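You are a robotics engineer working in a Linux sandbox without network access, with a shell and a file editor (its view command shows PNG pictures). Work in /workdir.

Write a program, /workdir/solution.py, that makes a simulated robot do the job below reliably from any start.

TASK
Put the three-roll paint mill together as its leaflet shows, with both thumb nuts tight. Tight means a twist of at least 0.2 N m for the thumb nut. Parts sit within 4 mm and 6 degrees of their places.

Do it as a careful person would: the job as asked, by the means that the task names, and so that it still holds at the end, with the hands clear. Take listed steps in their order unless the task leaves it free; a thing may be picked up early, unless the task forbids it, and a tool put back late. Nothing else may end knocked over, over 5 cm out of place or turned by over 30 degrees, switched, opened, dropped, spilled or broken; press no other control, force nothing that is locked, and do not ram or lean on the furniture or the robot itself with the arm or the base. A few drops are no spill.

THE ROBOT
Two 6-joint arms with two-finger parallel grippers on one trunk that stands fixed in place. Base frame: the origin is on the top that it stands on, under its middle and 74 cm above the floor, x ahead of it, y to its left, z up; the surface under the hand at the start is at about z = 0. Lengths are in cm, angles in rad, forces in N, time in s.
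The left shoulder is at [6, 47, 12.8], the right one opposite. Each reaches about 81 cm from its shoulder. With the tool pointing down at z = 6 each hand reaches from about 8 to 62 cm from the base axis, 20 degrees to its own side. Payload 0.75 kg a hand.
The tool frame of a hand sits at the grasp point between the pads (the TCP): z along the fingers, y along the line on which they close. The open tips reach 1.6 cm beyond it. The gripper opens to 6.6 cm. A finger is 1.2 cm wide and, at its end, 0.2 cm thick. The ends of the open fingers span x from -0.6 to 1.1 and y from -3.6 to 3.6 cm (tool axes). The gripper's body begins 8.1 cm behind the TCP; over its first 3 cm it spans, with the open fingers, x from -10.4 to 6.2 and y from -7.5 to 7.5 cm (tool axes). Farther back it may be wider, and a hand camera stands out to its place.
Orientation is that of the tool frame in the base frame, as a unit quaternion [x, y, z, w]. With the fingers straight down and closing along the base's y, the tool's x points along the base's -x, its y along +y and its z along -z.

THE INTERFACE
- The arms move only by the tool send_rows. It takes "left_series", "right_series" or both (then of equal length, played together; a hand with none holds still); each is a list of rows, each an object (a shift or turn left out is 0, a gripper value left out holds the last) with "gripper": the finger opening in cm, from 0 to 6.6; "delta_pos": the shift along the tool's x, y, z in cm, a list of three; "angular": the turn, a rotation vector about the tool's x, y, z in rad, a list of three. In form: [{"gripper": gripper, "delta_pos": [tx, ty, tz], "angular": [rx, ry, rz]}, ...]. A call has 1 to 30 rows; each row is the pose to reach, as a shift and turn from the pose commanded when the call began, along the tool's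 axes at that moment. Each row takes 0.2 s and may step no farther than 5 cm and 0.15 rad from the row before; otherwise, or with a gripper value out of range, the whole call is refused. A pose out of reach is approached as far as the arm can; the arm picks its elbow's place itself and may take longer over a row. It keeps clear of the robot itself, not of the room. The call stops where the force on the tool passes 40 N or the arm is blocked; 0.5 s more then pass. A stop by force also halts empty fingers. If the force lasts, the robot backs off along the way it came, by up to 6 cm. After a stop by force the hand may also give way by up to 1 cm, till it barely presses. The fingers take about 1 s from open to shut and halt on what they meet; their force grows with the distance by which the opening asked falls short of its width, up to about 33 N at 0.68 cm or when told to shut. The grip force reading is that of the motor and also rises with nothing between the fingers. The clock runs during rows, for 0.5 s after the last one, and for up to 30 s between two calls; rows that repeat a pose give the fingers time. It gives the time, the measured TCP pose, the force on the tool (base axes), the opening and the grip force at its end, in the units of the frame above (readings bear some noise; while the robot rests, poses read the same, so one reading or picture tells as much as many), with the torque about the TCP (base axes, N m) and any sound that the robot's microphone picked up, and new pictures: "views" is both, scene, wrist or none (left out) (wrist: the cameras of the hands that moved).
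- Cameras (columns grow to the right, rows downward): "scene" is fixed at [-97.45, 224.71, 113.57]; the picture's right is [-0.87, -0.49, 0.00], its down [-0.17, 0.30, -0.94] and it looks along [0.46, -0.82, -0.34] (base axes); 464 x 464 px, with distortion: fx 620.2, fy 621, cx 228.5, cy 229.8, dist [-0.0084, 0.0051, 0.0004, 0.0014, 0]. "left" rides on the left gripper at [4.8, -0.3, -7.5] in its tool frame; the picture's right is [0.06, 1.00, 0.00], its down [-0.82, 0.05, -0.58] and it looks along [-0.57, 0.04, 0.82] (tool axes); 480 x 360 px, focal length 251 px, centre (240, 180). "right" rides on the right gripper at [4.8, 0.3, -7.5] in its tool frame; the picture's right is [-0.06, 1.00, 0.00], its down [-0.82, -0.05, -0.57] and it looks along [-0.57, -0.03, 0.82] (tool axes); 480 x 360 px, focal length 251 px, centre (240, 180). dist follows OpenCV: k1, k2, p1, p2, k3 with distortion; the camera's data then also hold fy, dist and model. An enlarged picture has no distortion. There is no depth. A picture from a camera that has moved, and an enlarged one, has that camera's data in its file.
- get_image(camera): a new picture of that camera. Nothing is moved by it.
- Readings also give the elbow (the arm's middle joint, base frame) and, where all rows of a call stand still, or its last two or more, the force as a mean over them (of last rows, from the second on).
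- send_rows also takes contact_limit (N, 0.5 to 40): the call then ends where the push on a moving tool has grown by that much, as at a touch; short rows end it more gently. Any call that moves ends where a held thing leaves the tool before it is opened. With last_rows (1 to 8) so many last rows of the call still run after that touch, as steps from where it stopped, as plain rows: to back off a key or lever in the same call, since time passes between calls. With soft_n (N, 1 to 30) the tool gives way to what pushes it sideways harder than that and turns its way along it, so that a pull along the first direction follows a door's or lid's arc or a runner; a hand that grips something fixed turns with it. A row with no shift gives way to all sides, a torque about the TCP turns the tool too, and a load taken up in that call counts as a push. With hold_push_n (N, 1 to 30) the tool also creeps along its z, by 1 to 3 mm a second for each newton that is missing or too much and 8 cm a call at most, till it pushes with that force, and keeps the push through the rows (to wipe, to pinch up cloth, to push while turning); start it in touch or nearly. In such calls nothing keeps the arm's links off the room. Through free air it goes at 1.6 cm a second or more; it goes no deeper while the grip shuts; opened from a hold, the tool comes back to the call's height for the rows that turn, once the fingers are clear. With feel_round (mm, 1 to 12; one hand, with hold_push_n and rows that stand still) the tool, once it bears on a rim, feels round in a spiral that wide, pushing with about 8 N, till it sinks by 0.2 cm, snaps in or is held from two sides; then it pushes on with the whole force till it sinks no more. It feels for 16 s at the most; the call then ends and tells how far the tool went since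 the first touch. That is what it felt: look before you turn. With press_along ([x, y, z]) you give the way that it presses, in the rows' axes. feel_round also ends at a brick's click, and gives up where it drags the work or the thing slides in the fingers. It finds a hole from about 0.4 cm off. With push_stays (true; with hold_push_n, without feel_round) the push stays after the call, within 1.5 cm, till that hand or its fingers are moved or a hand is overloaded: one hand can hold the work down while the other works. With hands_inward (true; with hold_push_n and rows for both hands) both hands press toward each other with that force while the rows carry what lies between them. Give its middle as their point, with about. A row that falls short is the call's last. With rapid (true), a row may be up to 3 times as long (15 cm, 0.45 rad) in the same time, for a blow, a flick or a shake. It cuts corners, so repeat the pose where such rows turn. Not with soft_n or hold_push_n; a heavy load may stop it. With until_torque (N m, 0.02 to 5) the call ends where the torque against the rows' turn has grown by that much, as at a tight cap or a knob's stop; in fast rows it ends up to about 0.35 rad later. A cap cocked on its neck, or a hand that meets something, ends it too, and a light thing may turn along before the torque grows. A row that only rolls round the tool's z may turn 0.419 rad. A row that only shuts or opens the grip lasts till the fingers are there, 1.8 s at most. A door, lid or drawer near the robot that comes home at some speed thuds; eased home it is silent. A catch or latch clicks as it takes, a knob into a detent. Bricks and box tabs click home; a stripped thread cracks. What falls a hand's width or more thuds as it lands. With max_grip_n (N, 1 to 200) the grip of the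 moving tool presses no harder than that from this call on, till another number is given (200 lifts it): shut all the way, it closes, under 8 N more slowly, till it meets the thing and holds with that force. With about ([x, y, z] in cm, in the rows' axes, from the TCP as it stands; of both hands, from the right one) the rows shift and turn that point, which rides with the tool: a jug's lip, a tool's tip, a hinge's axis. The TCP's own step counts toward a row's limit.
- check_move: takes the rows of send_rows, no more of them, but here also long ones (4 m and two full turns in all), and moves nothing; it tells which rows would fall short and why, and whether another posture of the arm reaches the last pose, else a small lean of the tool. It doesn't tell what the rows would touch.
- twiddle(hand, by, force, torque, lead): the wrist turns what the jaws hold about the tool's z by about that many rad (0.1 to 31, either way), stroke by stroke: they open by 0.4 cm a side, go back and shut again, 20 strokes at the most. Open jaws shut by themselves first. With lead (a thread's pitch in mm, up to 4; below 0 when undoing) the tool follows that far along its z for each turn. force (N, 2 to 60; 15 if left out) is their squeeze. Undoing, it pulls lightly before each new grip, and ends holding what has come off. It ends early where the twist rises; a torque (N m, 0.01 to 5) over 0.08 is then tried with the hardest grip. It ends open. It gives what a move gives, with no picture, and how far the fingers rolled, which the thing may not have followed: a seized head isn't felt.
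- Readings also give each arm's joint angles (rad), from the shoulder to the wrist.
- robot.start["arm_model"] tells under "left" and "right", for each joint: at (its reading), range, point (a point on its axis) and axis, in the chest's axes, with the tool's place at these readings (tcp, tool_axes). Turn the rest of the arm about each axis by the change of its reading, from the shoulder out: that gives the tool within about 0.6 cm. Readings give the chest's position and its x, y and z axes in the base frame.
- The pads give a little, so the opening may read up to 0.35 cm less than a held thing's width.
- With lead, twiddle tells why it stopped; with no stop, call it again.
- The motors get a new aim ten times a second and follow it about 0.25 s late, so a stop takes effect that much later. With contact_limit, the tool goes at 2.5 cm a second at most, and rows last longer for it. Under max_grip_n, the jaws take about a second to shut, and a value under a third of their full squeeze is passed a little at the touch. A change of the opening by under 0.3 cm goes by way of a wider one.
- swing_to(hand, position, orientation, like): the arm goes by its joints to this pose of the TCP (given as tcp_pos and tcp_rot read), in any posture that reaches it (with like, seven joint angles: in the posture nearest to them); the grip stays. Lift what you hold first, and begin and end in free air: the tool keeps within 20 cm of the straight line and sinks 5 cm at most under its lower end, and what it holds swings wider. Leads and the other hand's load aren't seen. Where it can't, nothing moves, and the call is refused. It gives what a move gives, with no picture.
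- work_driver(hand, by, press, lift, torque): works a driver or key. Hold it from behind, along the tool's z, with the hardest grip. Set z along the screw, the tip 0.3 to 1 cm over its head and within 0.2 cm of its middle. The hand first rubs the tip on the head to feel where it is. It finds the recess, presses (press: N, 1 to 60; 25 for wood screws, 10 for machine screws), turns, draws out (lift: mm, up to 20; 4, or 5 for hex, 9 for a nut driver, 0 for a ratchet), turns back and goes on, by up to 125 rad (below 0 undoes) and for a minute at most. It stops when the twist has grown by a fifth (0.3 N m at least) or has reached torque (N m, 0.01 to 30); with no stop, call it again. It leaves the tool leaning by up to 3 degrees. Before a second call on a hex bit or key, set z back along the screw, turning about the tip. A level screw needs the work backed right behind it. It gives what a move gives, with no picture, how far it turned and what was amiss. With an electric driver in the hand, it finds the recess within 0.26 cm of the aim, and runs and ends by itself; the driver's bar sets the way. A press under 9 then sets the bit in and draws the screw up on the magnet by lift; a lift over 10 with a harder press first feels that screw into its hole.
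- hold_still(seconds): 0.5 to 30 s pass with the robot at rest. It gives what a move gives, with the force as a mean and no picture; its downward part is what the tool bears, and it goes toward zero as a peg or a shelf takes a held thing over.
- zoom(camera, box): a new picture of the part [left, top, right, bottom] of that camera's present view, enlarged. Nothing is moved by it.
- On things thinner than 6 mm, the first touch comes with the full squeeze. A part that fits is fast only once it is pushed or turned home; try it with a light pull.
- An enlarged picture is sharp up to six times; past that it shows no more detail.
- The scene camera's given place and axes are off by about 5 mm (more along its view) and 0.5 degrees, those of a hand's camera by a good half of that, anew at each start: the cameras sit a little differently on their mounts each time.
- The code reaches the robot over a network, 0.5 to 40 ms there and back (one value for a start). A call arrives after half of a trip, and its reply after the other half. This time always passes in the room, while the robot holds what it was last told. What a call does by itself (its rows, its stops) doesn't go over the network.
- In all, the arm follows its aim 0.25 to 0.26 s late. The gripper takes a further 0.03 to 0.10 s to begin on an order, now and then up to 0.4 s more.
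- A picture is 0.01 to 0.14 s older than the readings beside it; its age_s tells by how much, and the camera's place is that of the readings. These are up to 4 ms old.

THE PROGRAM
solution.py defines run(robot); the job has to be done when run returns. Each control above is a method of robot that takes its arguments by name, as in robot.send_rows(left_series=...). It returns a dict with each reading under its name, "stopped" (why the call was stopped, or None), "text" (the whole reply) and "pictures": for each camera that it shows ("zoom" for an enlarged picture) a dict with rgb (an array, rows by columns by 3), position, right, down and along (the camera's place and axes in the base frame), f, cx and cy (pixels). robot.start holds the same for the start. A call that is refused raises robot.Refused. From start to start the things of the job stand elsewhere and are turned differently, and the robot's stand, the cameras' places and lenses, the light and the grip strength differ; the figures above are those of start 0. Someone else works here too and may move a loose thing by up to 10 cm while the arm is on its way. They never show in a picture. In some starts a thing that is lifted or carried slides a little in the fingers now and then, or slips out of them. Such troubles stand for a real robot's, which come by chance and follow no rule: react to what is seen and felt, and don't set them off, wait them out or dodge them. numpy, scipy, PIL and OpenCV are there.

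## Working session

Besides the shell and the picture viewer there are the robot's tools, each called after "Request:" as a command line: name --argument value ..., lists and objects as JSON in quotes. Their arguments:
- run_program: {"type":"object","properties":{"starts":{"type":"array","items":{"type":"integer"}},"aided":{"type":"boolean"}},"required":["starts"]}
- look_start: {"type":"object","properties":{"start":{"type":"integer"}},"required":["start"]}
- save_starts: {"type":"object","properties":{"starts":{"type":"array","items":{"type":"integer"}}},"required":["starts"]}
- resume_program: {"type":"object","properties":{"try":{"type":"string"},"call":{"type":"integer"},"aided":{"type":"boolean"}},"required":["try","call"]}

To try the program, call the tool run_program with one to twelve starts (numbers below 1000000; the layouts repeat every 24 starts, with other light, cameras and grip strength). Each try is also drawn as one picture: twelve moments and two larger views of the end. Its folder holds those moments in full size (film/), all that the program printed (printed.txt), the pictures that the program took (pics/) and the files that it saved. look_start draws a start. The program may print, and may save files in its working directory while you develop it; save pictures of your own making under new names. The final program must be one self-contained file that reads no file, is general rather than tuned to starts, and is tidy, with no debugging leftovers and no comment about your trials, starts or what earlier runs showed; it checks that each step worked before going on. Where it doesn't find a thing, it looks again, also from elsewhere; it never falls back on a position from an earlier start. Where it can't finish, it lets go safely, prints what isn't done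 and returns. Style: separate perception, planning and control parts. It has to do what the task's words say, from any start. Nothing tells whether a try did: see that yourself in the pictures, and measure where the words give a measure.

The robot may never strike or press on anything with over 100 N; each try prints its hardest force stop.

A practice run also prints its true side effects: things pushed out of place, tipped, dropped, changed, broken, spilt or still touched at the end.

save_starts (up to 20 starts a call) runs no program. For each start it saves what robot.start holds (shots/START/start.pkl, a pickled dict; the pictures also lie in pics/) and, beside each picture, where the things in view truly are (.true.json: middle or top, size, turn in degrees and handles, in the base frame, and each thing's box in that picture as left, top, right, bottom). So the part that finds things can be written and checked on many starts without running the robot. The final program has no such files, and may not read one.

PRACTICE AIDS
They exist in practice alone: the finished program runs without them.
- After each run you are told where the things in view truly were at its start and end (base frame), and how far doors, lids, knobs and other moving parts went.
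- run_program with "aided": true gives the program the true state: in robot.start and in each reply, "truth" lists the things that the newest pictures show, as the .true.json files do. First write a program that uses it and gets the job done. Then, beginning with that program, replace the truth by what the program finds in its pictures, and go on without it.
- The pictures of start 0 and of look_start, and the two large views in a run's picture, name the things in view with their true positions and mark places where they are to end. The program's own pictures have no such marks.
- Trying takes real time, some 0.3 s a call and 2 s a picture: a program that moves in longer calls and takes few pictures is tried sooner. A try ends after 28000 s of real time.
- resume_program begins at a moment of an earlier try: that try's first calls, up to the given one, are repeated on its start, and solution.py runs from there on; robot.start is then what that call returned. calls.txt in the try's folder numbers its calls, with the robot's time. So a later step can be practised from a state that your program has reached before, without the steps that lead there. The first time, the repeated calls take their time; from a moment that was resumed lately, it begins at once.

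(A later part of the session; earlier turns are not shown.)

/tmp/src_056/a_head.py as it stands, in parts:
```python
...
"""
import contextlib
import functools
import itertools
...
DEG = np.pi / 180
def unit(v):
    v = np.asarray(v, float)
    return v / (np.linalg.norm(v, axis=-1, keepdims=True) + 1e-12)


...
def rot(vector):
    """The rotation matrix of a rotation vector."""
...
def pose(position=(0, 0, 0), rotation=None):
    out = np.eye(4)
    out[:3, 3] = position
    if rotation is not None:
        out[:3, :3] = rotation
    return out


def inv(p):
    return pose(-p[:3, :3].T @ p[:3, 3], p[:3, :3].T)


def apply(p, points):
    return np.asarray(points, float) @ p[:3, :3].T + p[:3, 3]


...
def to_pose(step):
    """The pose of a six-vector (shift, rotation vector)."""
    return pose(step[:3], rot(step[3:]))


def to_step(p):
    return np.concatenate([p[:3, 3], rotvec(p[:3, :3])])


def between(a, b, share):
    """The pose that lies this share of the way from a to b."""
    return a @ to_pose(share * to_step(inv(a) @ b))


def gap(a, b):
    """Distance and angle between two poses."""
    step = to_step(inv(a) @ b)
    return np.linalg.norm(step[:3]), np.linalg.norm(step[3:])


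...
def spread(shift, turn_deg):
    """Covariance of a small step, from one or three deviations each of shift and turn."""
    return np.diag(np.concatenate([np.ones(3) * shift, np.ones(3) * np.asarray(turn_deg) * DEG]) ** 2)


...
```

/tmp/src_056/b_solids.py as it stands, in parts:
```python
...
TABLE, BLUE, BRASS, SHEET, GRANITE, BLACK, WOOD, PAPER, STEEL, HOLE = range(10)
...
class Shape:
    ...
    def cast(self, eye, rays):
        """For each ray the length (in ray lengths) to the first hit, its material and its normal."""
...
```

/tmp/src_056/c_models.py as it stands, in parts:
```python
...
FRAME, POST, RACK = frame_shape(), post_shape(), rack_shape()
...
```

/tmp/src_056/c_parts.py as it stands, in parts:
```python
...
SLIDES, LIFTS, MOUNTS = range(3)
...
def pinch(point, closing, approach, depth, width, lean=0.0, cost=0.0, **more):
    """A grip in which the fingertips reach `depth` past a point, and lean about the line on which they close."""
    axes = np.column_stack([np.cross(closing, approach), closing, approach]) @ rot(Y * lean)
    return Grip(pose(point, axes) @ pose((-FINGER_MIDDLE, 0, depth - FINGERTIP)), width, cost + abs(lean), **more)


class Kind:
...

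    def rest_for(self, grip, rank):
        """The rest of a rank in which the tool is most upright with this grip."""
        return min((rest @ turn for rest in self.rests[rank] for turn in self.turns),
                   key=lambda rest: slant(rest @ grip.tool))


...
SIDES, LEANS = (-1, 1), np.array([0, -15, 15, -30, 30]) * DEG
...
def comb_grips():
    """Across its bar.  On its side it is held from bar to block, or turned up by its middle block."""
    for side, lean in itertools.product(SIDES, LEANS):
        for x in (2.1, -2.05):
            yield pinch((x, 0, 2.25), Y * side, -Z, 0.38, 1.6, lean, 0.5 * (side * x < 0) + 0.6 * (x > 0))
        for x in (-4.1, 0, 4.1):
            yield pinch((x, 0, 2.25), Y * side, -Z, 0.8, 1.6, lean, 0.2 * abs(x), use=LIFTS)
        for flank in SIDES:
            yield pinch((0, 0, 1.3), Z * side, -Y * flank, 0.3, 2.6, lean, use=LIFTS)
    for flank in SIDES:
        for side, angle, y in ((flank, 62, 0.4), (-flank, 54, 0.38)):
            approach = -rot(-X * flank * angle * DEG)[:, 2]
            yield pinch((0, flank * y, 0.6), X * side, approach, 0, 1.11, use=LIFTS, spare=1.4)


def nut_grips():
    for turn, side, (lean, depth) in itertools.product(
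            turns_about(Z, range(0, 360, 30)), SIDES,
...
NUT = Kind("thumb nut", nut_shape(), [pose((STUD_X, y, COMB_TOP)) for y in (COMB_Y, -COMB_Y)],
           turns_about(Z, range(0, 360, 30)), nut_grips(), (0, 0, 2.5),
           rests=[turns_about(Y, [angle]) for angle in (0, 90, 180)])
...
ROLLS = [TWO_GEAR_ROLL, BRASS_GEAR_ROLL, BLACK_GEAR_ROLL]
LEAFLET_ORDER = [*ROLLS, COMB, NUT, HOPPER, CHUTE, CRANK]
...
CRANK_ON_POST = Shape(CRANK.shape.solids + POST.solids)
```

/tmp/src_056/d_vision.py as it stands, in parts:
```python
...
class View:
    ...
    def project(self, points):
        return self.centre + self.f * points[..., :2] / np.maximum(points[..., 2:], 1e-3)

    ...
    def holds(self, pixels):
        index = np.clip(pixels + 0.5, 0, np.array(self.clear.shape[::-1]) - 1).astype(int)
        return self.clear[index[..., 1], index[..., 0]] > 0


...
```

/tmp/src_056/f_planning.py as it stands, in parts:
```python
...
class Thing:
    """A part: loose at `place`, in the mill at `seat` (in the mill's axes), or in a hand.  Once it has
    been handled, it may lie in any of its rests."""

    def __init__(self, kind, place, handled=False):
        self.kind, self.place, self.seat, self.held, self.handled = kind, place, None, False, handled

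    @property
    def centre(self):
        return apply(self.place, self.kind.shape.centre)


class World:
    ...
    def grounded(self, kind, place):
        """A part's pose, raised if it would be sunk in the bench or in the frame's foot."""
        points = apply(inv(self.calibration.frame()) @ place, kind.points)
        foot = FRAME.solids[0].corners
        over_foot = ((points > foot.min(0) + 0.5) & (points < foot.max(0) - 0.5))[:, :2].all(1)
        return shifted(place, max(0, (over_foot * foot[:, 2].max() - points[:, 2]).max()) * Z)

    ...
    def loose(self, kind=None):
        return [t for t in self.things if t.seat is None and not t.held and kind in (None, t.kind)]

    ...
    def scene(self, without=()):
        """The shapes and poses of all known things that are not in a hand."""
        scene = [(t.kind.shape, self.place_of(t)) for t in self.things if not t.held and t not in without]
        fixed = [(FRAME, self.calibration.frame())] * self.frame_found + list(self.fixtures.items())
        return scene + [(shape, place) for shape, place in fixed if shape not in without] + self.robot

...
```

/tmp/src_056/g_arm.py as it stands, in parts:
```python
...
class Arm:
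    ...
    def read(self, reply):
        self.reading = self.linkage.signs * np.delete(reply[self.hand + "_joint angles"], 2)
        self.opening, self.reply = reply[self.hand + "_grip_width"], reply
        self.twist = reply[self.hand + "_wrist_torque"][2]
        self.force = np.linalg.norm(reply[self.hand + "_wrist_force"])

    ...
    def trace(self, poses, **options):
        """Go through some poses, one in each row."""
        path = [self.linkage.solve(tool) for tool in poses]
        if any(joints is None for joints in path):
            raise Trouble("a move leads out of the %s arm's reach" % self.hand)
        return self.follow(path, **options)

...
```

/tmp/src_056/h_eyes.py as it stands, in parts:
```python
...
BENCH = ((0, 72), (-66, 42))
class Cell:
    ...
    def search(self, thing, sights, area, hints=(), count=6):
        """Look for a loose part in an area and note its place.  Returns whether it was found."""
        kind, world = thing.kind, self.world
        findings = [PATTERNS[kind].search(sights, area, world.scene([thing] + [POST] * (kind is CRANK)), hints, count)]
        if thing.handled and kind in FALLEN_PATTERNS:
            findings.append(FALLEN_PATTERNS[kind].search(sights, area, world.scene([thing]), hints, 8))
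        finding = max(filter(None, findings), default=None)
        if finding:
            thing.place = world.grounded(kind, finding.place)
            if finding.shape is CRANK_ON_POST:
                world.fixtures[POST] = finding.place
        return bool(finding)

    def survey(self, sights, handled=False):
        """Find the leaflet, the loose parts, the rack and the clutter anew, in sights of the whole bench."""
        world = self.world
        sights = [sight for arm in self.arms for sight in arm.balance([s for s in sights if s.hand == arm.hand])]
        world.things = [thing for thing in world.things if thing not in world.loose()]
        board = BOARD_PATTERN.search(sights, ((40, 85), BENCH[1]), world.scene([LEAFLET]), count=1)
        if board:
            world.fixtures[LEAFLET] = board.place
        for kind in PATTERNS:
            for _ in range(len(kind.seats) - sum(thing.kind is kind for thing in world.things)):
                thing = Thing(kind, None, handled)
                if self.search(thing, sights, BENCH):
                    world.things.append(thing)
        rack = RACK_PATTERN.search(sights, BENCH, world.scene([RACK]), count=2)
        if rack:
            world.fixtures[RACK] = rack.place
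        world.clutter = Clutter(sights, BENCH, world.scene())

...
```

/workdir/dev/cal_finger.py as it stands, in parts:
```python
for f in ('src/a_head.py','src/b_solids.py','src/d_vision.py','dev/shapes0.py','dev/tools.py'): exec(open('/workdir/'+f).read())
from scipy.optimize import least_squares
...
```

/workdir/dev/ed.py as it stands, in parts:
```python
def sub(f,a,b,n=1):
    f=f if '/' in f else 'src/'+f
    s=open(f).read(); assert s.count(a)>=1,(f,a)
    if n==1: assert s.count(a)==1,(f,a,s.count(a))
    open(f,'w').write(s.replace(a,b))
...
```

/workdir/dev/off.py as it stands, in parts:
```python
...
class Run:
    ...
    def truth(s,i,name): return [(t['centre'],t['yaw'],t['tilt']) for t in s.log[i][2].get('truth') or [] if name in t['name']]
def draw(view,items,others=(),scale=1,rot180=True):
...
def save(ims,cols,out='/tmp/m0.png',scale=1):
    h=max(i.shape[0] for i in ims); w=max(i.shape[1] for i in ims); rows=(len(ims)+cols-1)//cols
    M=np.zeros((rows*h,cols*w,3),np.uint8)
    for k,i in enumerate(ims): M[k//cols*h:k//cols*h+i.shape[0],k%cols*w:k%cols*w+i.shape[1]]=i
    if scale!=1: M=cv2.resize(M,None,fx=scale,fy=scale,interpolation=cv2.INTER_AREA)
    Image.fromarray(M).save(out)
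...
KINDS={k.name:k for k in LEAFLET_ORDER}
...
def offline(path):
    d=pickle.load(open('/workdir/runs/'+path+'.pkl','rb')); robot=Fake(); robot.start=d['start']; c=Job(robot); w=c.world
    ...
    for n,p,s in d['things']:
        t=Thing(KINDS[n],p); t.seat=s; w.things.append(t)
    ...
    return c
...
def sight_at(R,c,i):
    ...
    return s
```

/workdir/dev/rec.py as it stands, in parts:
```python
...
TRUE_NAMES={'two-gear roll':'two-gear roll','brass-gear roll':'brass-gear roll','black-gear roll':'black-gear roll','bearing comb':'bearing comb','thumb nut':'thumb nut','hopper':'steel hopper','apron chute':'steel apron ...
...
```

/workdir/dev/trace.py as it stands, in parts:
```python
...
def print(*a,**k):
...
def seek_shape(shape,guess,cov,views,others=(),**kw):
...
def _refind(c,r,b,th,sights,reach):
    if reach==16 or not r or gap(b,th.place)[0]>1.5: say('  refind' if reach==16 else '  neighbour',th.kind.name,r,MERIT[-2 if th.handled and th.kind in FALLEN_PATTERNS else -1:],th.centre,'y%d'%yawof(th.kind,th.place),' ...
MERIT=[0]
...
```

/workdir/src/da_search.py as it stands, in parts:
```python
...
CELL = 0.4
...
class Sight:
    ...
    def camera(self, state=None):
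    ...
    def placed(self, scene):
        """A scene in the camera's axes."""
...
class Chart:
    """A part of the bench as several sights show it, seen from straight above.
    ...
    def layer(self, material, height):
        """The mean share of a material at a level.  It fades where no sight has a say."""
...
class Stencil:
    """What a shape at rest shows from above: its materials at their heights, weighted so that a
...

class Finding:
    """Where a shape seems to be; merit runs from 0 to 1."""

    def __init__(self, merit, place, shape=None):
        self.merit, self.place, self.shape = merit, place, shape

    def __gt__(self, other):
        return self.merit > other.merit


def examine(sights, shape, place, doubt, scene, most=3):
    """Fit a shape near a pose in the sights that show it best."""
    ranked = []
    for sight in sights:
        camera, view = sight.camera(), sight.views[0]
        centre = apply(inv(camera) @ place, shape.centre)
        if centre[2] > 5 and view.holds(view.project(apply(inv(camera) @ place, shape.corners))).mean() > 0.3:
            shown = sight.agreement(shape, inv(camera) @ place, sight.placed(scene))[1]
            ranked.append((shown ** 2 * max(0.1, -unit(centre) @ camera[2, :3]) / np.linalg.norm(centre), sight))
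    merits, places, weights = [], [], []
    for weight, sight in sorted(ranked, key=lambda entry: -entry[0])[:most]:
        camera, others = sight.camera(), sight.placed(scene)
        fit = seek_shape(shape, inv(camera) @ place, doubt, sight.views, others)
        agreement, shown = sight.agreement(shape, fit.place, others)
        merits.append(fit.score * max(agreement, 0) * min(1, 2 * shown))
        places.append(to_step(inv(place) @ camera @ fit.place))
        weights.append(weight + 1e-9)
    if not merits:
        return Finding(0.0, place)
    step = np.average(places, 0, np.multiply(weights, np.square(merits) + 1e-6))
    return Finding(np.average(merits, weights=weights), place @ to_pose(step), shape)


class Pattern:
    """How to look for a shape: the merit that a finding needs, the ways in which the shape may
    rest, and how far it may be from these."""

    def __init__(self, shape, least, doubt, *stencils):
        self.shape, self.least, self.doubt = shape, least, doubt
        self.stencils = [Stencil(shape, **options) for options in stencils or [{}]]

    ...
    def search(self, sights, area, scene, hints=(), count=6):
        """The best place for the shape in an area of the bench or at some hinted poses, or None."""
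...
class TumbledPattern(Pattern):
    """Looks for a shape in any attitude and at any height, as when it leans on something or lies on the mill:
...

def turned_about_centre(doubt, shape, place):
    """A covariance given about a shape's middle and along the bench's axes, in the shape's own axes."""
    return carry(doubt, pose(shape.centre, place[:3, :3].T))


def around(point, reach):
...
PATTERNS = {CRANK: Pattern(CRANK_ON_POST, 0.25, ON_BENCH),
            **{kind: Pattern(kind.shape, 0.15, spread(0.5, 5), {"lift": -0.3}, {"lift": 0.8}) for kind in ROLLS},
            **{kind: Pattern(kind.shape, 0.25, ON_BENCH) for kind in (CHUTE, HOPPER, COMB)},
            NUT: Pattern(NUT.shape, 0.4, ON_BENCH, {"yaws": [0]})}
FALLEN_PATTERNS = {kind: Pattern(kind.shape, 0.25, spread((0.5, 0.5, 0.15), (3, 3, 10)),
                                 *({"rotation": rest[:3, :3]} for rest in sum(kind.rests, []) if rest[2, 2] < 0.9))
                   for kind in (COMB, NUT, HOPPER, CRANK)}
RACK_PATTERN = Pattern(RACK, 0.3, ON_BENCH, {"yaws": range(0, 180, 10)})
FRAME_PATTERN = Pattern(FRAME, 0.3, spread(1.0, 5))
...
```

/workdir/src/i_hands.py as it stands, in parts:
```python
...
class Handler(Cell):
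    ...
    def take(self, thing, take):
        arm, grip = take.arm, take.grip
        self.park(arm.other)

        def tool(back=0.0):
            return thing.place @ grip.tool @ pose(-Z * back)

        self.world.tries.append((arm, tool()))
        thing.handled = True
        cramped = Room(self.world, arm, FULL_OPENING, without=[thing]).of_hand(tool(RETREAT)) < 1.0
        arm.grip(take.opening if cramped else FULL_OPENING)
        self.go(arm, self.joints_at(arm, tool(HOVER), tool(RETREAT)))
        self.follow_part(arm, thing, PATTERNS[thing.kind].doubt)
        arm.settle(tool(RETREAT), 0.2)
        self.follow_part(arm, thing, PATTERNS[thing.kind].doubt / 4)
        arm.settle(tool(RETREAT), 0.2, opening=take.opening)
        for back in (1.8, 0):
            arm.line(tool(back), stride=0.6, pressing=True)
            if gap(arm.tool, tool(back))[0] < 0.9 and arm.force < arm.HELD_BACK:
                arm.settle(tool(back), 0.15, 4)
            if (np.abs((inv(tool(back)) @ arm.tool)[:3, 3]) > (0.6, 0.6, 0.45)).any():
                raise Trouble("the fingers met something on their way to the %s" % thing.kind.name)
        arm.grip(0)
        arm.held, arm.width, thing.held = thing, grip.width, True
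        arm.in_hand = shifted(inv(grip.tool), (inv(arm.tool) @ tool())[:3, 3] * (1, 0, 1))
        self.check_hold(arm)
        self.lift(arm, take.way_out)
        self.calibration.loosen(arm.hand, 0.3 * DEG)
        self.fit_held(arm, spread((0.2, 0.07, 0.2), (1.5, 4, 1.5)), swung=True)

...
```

```bash
cd /workdir && cat > dev/tum.py <<'E'
exec(open('/workdir/dev/off.py').read())
import re
def ckfor(name,n):
    ck=None
    for line in open('/workdir/runs/'+name+'/trace.txt'):
        m=re.match(r'(\d+) CHECKPOINT (\d+)',line)
        if m and int(m.group(1))<=n: ck=m.group(2)+('c' if ck is None else '')
    return ck
def case(name,n,kind,centre,ims=None,count=3):
    R=Run(name); c=offline(name+'/ck'+ckfor(name,n)); kind=KINDS[kind]
    S=[sight_at(R,c,i) for i in [i for i in range(n-14,n+1) if R.log[i][0]=='get_image'][-2:]]
    take=[l for l in open(R.dir+'/trace.txt') if 'refind '+kind.name+' True' in l and int(l.split()[0])<n]
    p=np.array([float(v) for v in re.search(r'\] \[(.*?)\]',take[-1]).group(1).split()])
    th=min(c.world.loose(kind),key=lambda t:np.linalg.norm(t.centre-p))
    P=TumbledPattern(kind.shape,0.0); E=[]; _e=Pattern.examine
    def ex(p,s,place,sc):
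        r=_e(p,s,place,sc); E.append((r,place)); return r
    Pattern.examine=ex; t=time.time(); f=P.search(S,around(np.array(centre),16),c.world.scene([th]),(),count); Pattern.examine=_e
    print(name,n,kind.name,'%.1fs'%(time.time()-t),[round(float(r.merit),2) for r,_ in E],*([apply(f.place,kind.shape.centre),'up',f.place[2,:3],'tilt %d'%(np.arccos(f.place[2,2])/DEG)] if f else []),R.truth(n-1,TRUE_NAMES[kind.name])or R.truth(n,TRUE_NAMES[kind.name]))
    if ims is not None and f:
        for s in S:
            im=draw(s.views[0],[(kind.shape,inv(s.camera())@f.place)],s.placed(c.world.scene([th])),2,False)
            u=(2*s.views[0].project(apply(inv(s.camera())@f.place,kind.shape.centre))).astype(int).clip((150,120),(810,600))
            ims.append(np.ascontiguousarray(im[u[1]-120:u[1]+120,u[0]-150:u[0]+150][::-1,::-1]))
    return c,th,f
CASES=[('056_start139',314,'bearing comb',(45.4,3.8)),('048_start38',348,'bearing comb',(47,-4)),('048_start26',591,'bearing comb',(43,-36)),('048_start33',106,'two-gear roll',(38.3,5.3)),
 ('048_start33',257,'brass-gear roll',(28,-2)),('048_start38',533,'thumb nut',(47,-23)),('048_start30',383,'thumb nut',(28,0.4)),('048_start38',613,'thumb nut',(23.3,-3.6))]
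if __name__=='__main__' and len(sys.argv)==1:
    ims=[]
    for a in CASES: case(*a,ims)
    save(ims,4)
E
python3 dev/tum.py 2>&1 | cut -c1-260
```

```text
056_start139 314 bearing comb 1.0s [0.45, 0.76, 0.76, 0.61, 0.45, 0.03, 0.76] [52.59  8.11  1.46] up [ 0.1  -0.78 -0.62] tilt 128 [([53.1, 8.6, 1.5], -178.0, 148), ([21.5, -16.4, 1.9], -149.0, 0)]
048_start38 348 bearing comb 0.9s [0.48, 0.68, 0.26, 0.77, 0.33, 0.73, 0.78] [53.41 -4.59  1.6 ] up [ 0.07  0.66 -0.75] tilt 138 [([28.8, -26.3, 1.9], 59.0, 0), ([53.6, -4.9, 1.5], -2.0, 141)]
048_start26 591 bearing comb 0.8s [0.33, 0.54, 0.53, 0.07, 0.54, 0.06, 0.55] [ 43.33 -39.19   2.1 ] up [ 0.18 -0.97  0.17] tilt 80 [([33.4, -8.3, 9.8], -90.0, 0), ([42.2, -39.8, 1.7], -164.0, 85)]
048_start33 106 two-gear roll 2.2s [0.24, 0.42, 0.42, 0.37, 0.02, 0.07, 0.43] [38.3   9.28  7.69] up [-0.06 -1.   -0.05] tilt 92 [([38.9, 9.1, 7.7], 84.0, 92)]
048_start33 257 brass-gear roll 1.6s [0.72, 0.72, 0.71, 0.71, 0.72, 0.71, 0.71] [27.88 -2.13  6.95] up [-0.38 -0.78  0.49] tilt 60 [([28.5, -2.2, 7.2], 28.0, 60)]
048_start38 533 thumb nut 0.8s [0.55, 0.2, 0.18, 0.2, 0.21, 0.28, 0.77] [ 46.98 -23.67   1.21] up [-0.68 -0.32  0.66] tilt 48 [([47.1, -24.1, 1.1], 57.0, 48), ([31.3, 1.6, 12.0], 160.0, 0)]
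048_start30 383 thumb nut 0.5s [0.0, 0.0, 0.0, 0.0, 0.0, 0.0] [([40.4, -27.3, 0.8], 25.0, 0), ([33.1, -2.4, 2.4], -173.0, 90)]
048_start38 613 thumb nut 0.9s [0.51, 0.5, 0.26, 0.0, 0.03, 0.0, 0.57] [31.1   1.93 11.75] up [-0.6   0.04  0.8 ] tilt 36 [([31.7, -7.4, 2.0], 143.0, 180), ([31.3, 1.6, 12.0], 160.0, 0)]
```

View /tmp/m0.png

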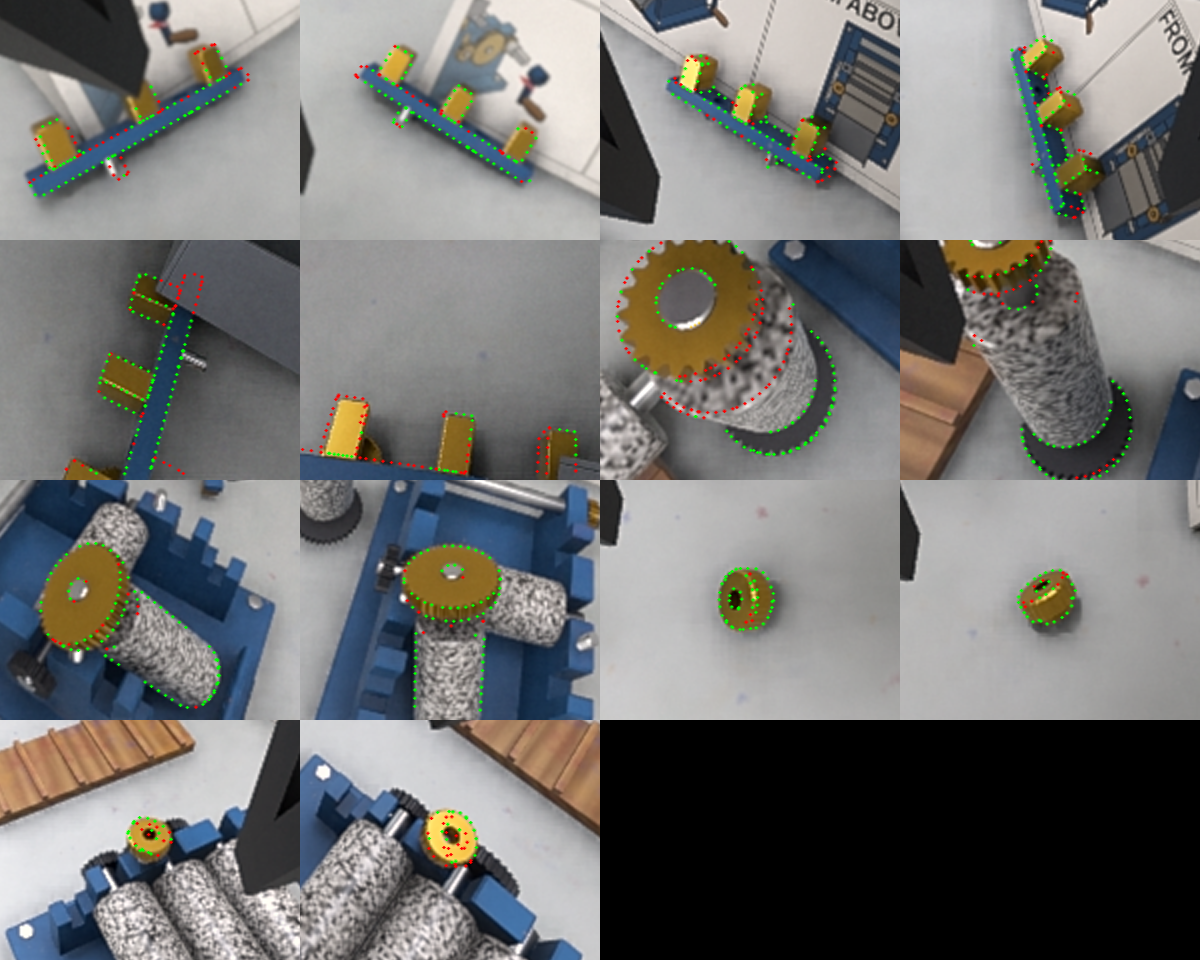

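```bash
cd /workdir && cat dev/resurvey.py | head -30 | cut -c1-220; cat > dev/tumfp.py <<'E'
exec(open('/workdir/dev/tum.py').read().split("CASES=")[0])
def fp(name):
    R=Run(name); tr=open(R.dir+'/trace.txt').read().splitlines()
    n=int([l for l in tr if 'SURVEY' in l][0].split()[0]); c=offline(name+'/ck0c')
    S=[sight_at(R,c,i) for i in range(1,n+1) if R.log[i][0]=='get_image'][-15:]
    out=[]; t=time.time()
    for kind in LEAFLET_ORDER[2:]:
        f=TumbledPattern(kind.shape,0.0).search(S,BENCH,c.world.scene(),(),4)
        if f and f.merit>0.12: out.append('%s %.2f %s'%(kind.name[:5],f.merit,apply(f.place,kind.shape.centre).round()))
    print(name,'%.0fs'%(time.time()-t),out,flush=True)
for n in sys.argv[1:]: fp(n)
E
nproc; ls -d runs/05[2-6]_* | xargs -n1 basename | xargs -n1 -P$(nproc) python3 dev/tumfp.py 2>&1 | cut -c1-200
```

```text
exec(open('/workdir/dev/off.py').read())
def resurvey(name):
    R=Run(name); c=offline(name+'/ck0c'); old=[(t.kind,t.centre) for t in c.world.things]
    end=pickle.load(open(R.dir+'/ck0c.pkl','rb'))['call']
    calls=[i for i in range(1,end+1) if R.log[i][0]=='get_image' and not (i<end and R.log[i+1][0]=='zoom')]
    S=[sight_at(R,c,i) for i in calls]
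    c.world.things=[]; c.world.fixtures={}
    M=[]
    _s=Pattern.search; _e=Pattern.examine; E=[]
    def ex(p,*a,**k):
        r=_e(p,*a,**k); E.append(r); return r
    def se(p,*a,**k):
        E.clear(); r=_s(p,*a,**k)
        if p.shape in [k.shape for k in ROLLS]:
            far=[f.merit for f in E if r is None or gap(f.place,r.place)[0]>2 or abs(f.place[:3,1]@r.place[:3,1]-1)>0.1]
            M.append('%.2f/%.2f'%(r.merit if r else 0,max(far+[0])))
        return r
    Pattern.search,Pattern.examine=se,ex
    c.survey(S); Pattern.search,Pattern.examine=_s,_e
    bad=[k.name for k,p in old if not any(t.kind is k and np.linalg.norm(t.centre-p)<1 for t in c.world.things)]
    print(name,len(S),len(old),len(c.world.things),bad,M,flush=True)
for n in sys.argv[1:]:
    try: resurvey(n)
    except Exception as e: print(n,'ERR',repr(e)[:80])
2
052_start120 21s ['thumb 0.15 [25. 39.  1.]', 'apron 0.21 [ 2.  2. 13.]']
052_start121 22s ['black 0.19 [ 46. -18.  11.]', 'thumb 0.17 [22. 40.  2.]', 'hoppe 0.18 [ 2.  5. 12.]', 'apron 0.19 [ 3.  4. 12.]']
052_start124 25s ['thumb 0.20 [25. 35.  2.]', 'hoppe 0.19 [ 4.  3. 12.]', 'apron 0.21 [ 4.  1. 12.]']
052_start122 26s ['thumb 0.34 [25. 29.  1.]', 'hoppe 0.13 [ 4. -4. 12.]', 'apron 0.17 [ 4. -2. 14.]']
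053_start125 22s ['hoppe 0.12 [ 4.  6. 15.]', 'apron 0.14 [ 3.  2. 12.]']
053_start126 23s ['thumb 0.16 [23. 39.  2.]', 'apron 0.19 [ 2.  2. 13.]']
053_start127 25s ['thumb 0.12 [25. 40.  1.]', 'hoppe 0.20 [ 4.  4. 12.]', 'apron 0.23 [ 1.  2. 15.]']
053_start128 27s ['thumb 0.12 [25. 40.  1.]']
054_start125 26s ['thumb 0.12 [25. 40.  1.]', 'hoppe 0.13 [ 4.  6. 14.]', 'apron 0.26 [ 2.  2. 11.]']
054_start129 25s ['thumb 0.13 [25. 40.  1.]']
054_start131 23s ['thumb 0.35 [25. 34.  1.]', 'hoppe 0.14 [ 3.  2. 10.]']
054_start132 24s ['thumb 0.22 [24. 40.  1.]', 'hoppe 0.17 [ 2.  4. 11.]', 'apron 0.18 [ 2.  2. 13.]']
055_start133 24s []
055_start134 24s ['hoppe 0.14 [ 4.  5. 14.]', 'apron 0.24 [ 2.  2. 13.]']
055_start136 24s ['apron 0.13 [ 3.  2. 13.]']
055_start137 24s ['thumb 0.17 [23. 40.  2.]', 'apron 0.16 [ 2.  2. 13.]']
056_start138 24s ['thumb 0.15 [24. 40.  1.]', 'apron 0.16 [-1.  3. 13.]']
056_start139 24s ['thumb 0.16 [23. 40.  2.]', 'hoppe 0.16 [ 3.  6. 15.]', 'apron 0.14 [ 1.  3. 12.]']
056_start141 23s ['black 0.13 [ 53. -18.   5.]', 'thumb 0.18 [22. 40.  2.]', 'hoppe 0.15 [ 4.  6. 16.]', 'apron 0.24 [ 2.  2. 13.]']
056_start142 22s ['hoppe 0.21 [ 3.  3. 10.]', 'apron 0.20 [ 2.  3. 14.]']
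```

```bash
cd /workdir && grep -n "examine(\|\.shape is\|Finding(\|PATTERNS\[" src/*.py | cut -c1-150; python3 - <<'E'
exec(open('dev/ed.py').read())
between('da_search.py','class Finding:','def turned_about_centre(','''class Finding:
    """Where a pattern seems to be; merit runs from 0 to 1."""

    def __init__(self, pattern, merit=0.0, place=None):
        self.pattern, self.merit, self.place = pattern, merit, place

    def __gt__(self, other):
        return self.merit > other.merit


class Pattern:
    """How to look for a shape: the merit that a finding needs, the ways in which the shape may
    rest, and how far it may be from these."""

    CREDIT = 1.0

    def __init__(self, shape, least, doubt, *stencils):
        self.shape, self.least, self.doubt = shape, least, doubt
        self.stencils = [Stencil(shape, **options) for options in stencils or [{}]]

    def candidates(self, chart, count):
        peaks = sorted((peak for s in self.stencils for peak in chart.peaks(s, count)), key=lambda peak: -peak[0])
        return [place for likeness, place in peaks[:2 * count] if likeness > 0.6 * peaks[0][0]]

    def examine(self, sights, place, scene):
        """Fit the shape near a pose in the three sights that show it best."""
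        shape, doubt, ranked = self.shape, turned_about_centre(self.doubt, self.shape, place), []
        for sight in sights:
            camera, view = sight.camera(), sight.views[0]
            centre = apply(inv(camera) @ place, shape.centre)
            if centre[2] > 5 and view.holds(view.project(apply(inv(camera) @ place, shape.corners))).mean() > 0.3:
                shown = sight.agreement(shape, inv(camera) @ place, sight.placed(scene))[1]
                ranked.append((shown ** 2 * max(0.1, -unit(centre) @ camera[2, :3]) / np.linalg.norm(centre), sight))
        merits, places, weights = [], [], []
        for weight, sight in sorted(ranked, key=lambda entry: -entry[0])[:3]:
            camera, others = sight.camera(), sight.placed(scene)
            fit = seek_shape(shape, inv(camera) @ place, doubt, sight.views, others)
            agreement, shown = sight.agreement(shape, fit.place, others)
            merits.append(fit.score * max(agreement, 0) * min(1, 2 * shown))
            places.append(to_step(inv(place) @ camera @ fit.place))
            weights.append(weight + 1e-9)
        if not merits:
            return Finding(self, 0.0, place)
        step = np.average(places, 0, np.multiply(weights, np.square(merits) + 1e-6))
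        return Finding(self, self.CREDIT * np.average(merits, weights=weights), place @ to_pose(step))

    def search(self, sights, area, scene, hints=(), count=6):
        """The best place for the shape in an area of the bench or at some hinted poses, or None."""
        best = Finding(self)
        for place in [*hints, *self.candidates(Chart(sights, area, scene), count)]:
            best = max(best, self.examine(sights, place, scene))
        if best.merit > 0:
            best = max(best, self.examine(sights, best.place, scene))
        return best if best.merit > self.least else None


class TumbledPattern(Pattern):
    """Looks for a shape in any attitude and at any height, as when it leans on something or lies on the mill."""

    CREDIT = 0.8  # so that a part in one of its rests is found as such
    RISE, TOP = 0.6, 17

    def __init__(self, shape, least):
        super().__init__(shape, least, spread(0.6, 12))
        random, hits = np.random.default_rng(0), collections.defaultdict(list)
        for eye in 100 * unit(random.normal(size=(40, 3))):
            rays = shape.half * random.uniform(-1, 1, (10, 3)) - eye
            for ray, depth, material, _ in zip(rays, *shape.cast(shape.centre + eye, rays)):
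                if TABLE < material < PAPER:
                    hits[material].append(eye + depth * ray)
        self.main = max(hits, key=lambda material: len(hits[material]))
        self.surface = {material: np.array(points[:30]) for material, points in hits.items()}

    def candidates(self, chart, count):
        """Random poses climb to where the shape's surface falls on its own materials in all sights."""
        volumes = {m: np.dstack([chart.layer(m, z) for z in np.arange(0, self.TOP, self.RISE)]) for m in self.surface}
        filled, random = np.minimum(sum(volumes.values()), 1), np.random.default_rng(0)
        corner, step = np.append(chart.cells[0, 0], 0), np.array([CELL, CELL, self.RISE])

        def likeness(middles, turns):
            total = 0
            for material, points in self.surface.items():
                index = ((middles[:, None] + points @ turns.transpose(0, 2, 1) - corner) / step).T
                shares = ndimage.map_coordinates(volumes[material] + filled, index, order=1)
                total = total + shares.sum(0) / np.sqrt(len(points))
            return total

        odds = volumes[self.main].ravel().astype(float) ** 6 + 1e-12
        cells = np.column_stack(np.unravel_index(random.choice(len(odds), 8000, p=odds / odds.sum()), filled.shape))
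        turns = Rotation.from_quat(random.normal(size=(len(cells), 4)))
        middles = corner + step * cells - turns.apply(random.choice(self.surface[self.main], len(cells)))
        turns = turns.as_matrix()
        for kept, scatter in zip(np.geomspace(2000, 200, 25).astype(int), np.geomspace(1, 0.15, 25)):
            best = np.argsort(-likeness(middles, turns))[:kept]
            middles, turns = middles[best], turns[best]
            moved = middles + 0.8 * scatter * random.normal(size=(kept, 3))
            turned = Rotation.from_rotvec(0.4 * scatter * random.normal(size=(kept, 3))).as_matrix() @ turns
            better = likeness(moved, turned) > likeness(middles, turns)
            middles[better], turns[better] = moved[better], turned[better]
        places = []
        for place in (pose(middles[k], turns[k]) for k in np.argsort(-likeness(middles, turns))):
            if len(places) < 2 * count and all(np.greater(gap(place, other), (1.5, 0.5)).any() for other in places):
                places.append(place)
        return [place @ pose(-self.shape.centre) for place in places]


''')
sub('da_search.py','''RACK_PATTERN =''','''TUMBLED_PATTERNS = {kind: TumbledPattern(kind.shape, 0.24 if kind in ROLLS else 0.4 if kind is NUT else 0.3)
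                    for kind in PATTERNS}
RACK_PATTERN =''')
between('h_eyes.py','        if thing.handled and kind in FALLEN_PATTERNS:','    def survey(','''        for patterns in (FALLEN_PATTERNS, TUMBLED_PATTERNS):
            if thing.handled and kind in patterns:
                findings.append(patterns[kind].search(sights, area, world.scene([thing]), hints, 8))
        finding = max(filter(None, findings), default=None)
        if finding:
            thing.place, thing.doubt = world.grounded(kind, kind.upright(finding.place)), finding.pattern.doubt
            if finding.pattern.shape is CRANK_ON_POST:
                world.fixtures[POST] = finding.place
        return bool(finding)

''')
sub('i_hands.py','PATTERNS[thing.kind].doubt','thing.doubt',2)
sub('f_planning.py','''        self.kind, self.place, self.seat, self.held, self.handled = kind, place, None, False, handled
''','''        self.kind, self.place, self.seat, self.held, self.handled = kind, place, None, False, handled
        self.doubt = PATTERNS[kind].doubt
''')
sub('f_planning.py','been handled, it may lie in any of its rests.','been handled, it may lie in any way.')
sub('c_parts.py','''    def rest_for(self, grip, rank):''','''    def upright(self, place):
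        """A pose, turned as far as the part stays the same, till its z points up or else toward the robot."""
        for _ in range(6):
            place = max((place @ turn for turn in self.turns), key=lambda turned: turned[:3, 2] @ (Z - 0.1 * X))
        return place

    def rest_for(self, grip, rank):''')
sub('c_parts.py','''    """Across its bar.  On its side it is held from bar to block, or turned up by its middle block."""''','''    """Across its bar.  On its side it is held from bar to block.  It is turned by its middle block."""''')
sub('c_parts.py','''            yield pinch((0, flank * y, 0.6), X * side, approach, 0, 1.11, use=LIFTS, spare=1.4)
''','''            yield pinch((0, flank * y, 0.6), X * side, approach, 0, 1.11, use=LIFTS, spare=1.4)
        for side, angle in itertools.product(SIDES, (110, 125, 140)):
            approach = -rot(-X * flank * angle * DEG)[:, 2]
            yield pinch((0, 0, 0.8), X * side, approach, 0, 1.11, cost=0.5, use=LIFTS, spare=1.4)
''')
sub('a_head.py','import contextlib\n','import collections\nimport contextlib\n')
sub('dev/trace.py',"MERIT[-2 if th.handled and th.kind in FALLEN_PATTERNS else -1:]","MERIT[-1-th.handled*(1+(th.kind in FALLEN_PATTERNS)):]")
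E
sed -n 1,30p src/a_head.py; python3 dev/tum.py 2>&1 | cut -c1-200; cat dev/res.py; cat dev/ck.sh
```

```text
src/da_search.py:219:def examine(sights, shape, place, doubt, scene, most=3):
src/da_search.py:237:        return Finding(0.0, place)
src/da_search.py:239:    return Finding(np.average(merits, weights=weights), place @ to_pose(step), shape)
src/da_search.py:250:    def examine(self, sights, place, scene):
src/da_search.py:251:        return examine(sights, self.shape, place, turned_about_centre(self.doubt, self.shape, place), scene)
src/da_search.py:259:        best = Finding(0.0, None)
src/da_search.py:261:            best = max(best, self.examine(sights, place, scene))
src/da_search.py:263:            best = max(best, self.examine(sights, best.place, scene))
src/h_eyes.py:116:        findings = [PATTERNS[kind].search(sights, area, world.scene([thing] + [POST] * (kind is CRANK)), hints, count)]
src/h_eyes.py:118:            findings.append(FALLEN_PATTERNS[kind].search(sights, area, world.scene([thing]), hints, 8))
src/h_eyes.py:122:            if finding.shape is CRANK_ON_POST:
src/i_hands.py:88:        self.follow_part(arm, thing, PATTERNS[thing.kind].doubt)
src/i_hands.py:90:        self.follow_part(arm, thing, PATTERNS[thing.kind].doubt / 4)
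"""Assemble the three-roll paint mill with a two-armed robot.

Lengths are in cm and angles in rad.  Poses are 4 x 4 matrices.

  Geometry    poses and small helpers
  Models      the shapes of the mill, its parts and the fingers
  Perception  edge fits of these shapes to the pictures of the hand cameras
  Planning    arm kinematics, collision checks and the choice of grasps
  Control     arm motion, picking and placing, and the leaflet's steps
"""
import collections
import contextlib
import functools
import itertools

import cv2
import numpy as np
from scipy import ndimage
from scipy.spatial import ConvexHull
from scipy.spatial.distance import cdist
from scipy.spatial.transform import Rotation


class Trouble(Exception):
    """A step did not work; the message says what was seen or felt."""


# ======================================================================================
# Geometry
# ======================================================================================
056_start139 314 bearing comb 0.9s [0.47, 0.05, 0.5, 0.49, 0.38, 0.6, 0.62] [52.6   8.12  1.46] up [ 0.1  -0.77 -0.63] tilt 128 [([53.1, 8.6, 1.5], -178.0, 148), ([21.5, -16.4, 1.9], -149.0, 0)]
048_start38 348 bearing comb 0.8s [0.61, 0.33, 0.63, 0.34, 0.62, 0.11, 0.61] [53.44 -4.57  1.56] up [-0.06 -0.65 -0.76] tilt 139 [([28.8, -26.3, 1.9], 59.0, 0), ([53.6, -4.9, 1.5], -2.0, 141)]
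048_start26 591 bearing comb 0.7s [0.38, 0.44, 0.39, 0.03, 0.39, 0.13, 0.44] [ 43.34 -39.18   2.03] up [ 0.18 -0.97  0.14] tilt 82 [([33.4, -8.3, 9.8], -90.0, 0), ([42.2, -39.8, 1.7], -164.0, 85)]
048_start33 106 two-gear roll 1.9s [0.09, 0.02, 0.11, 0.13, 0.05, 0.05, 0.22] [38.17  9.35  7.97] up [-0.03 -1.    0.09] tilt 85 [([38.9, 9.1, 7.7], 84.0, 92)]
048_start33 257 brass-gear roll 1.5s [0.58, 0.58, 0.57, 0.57, 0.57, 0.57, 0.57] [27.88 -2.13  6.95] up [-0.38 -0.78  0.49] tilt 60 [([28.5, -2.2, 7.2], 28.0, 60)]
048_start38 533 thumb nut 0.7s [0.44, 0.16, 0.15, 0.16, 0.17, 0.22, 0.62] [ 46.98 -23.67   1.21] up [-0.68 -0.32  0.66] tilt 48 [([47.1, -24.1, 1.1], 57.0, 48), ([31.3, 1.6, 12.0], 160.0, 0)]
048_start30 383 thumb nut 0.4s [0.0, 0.0, 0.0, 0.0, 0.0, 0.0] [([40.4, -27.3, 0.8], 25.0, 0), ([33.1, -2.4, 2.4], -173.0, 90)]
048_start38 613 thumb nut 0.8s [0.41, 0.4, 0.21, 0.0, 0.02, 0.0, 0.46] [31.1   1.93 11.75] up [-0.6   0.04  0.8 ] tilt 36 [([31.7, -7.4, 2.0], 143.0, 180), ([31.3, 1.6, 12.0], 160.0, 0)]
@recorded
def run(robot):
    c=restore(robot,CK); c.prepare=lambda: None; c.pending=[p for p in c.pending if not c.world.seated_at(p[1])]
    try: c.assemble()
    except Trouble as e: print('Giving up',e)
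    c.wind_up()
#!/bin/bash
# dev/ck.sh RUN N [extra tails] : build a solution.py that goes on from a checkpoint
echo "CK='$1/ck$2'" > /workdir/dev/ckname.py; r=$1; n=$2; shift; shift
cd /workdir; python3 dev/build.py rec trace ckname res "$@"; grep "CHECKPOINT ${n%c} " runs/$r/trace.txt
```

```bash
cd /workdir && ls && ls dev runs | head -100 && wc -l src/*
```

```text
dev
pics
runs
shots
solution.py
src
start0
trace.txt
dev:
ba0.py
base.py
build.py
cal2.py
cal_finger.py
cal_frame.py
cal_kin0.py
cal_kin1.py
cal_parts.py
ck.sh
ckname.py
d.py
dls.py
e1.py
e2.py
ed.py
ends.py
f.py
frameP.pkl
fric.py
kin0.pkl
lag.py
mont.py
moved.py
obs.py
off.py
plan_all.py
rec.py
rerefind.py
res.py
resurvey.py
shapes0.py
stitch.py
surv.py
tools.py
trace.py
tum.py
tumfp.py
v.py
why.py
x1.py
x2.py
x3.py
x_clear.py
x_drop.py
x_end.py
x_guard.py
x_play.py
x_probe.py
x_sing.py

runs:
002_start1
003_start0
004_start0
005_start0
006_start0
007_start0
007_start8
008_start3
008_start8
009_start8
010_start0
011_start0
012_start0
013_start0
014_start0
015_start0
016_start0
017_start0
018_start0
019_start0
020_start0
021_start0
022_start0
023_start0
024_start16
024_start2
024_start3
024_start9
025_start0
025_start1
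025_start10
025_start14
025_start15
025_start16
025_start19
025_start2
025_start3
025_start4
025_start5
025_start9
026_start0
027_start1
028_start1
029_start1
030_start1
031_start0
031_start2
   128 src/a_head.py
   160 src/b_solids.py
   124 src/c_models.py
   189 src/c_parts.py
   241 src/d_vision.py
   337 src/da_search.py
   106 src/e_kinematics.py
   182 src/f_planning.py
   244 src/fa_grasps.py
   142 src/g_arm.py
   170 src/h_eyes.py
   251 src/i_hands.py
    72 src/ia_nuts.py
   170 src/j_job.py
  2516 total
```

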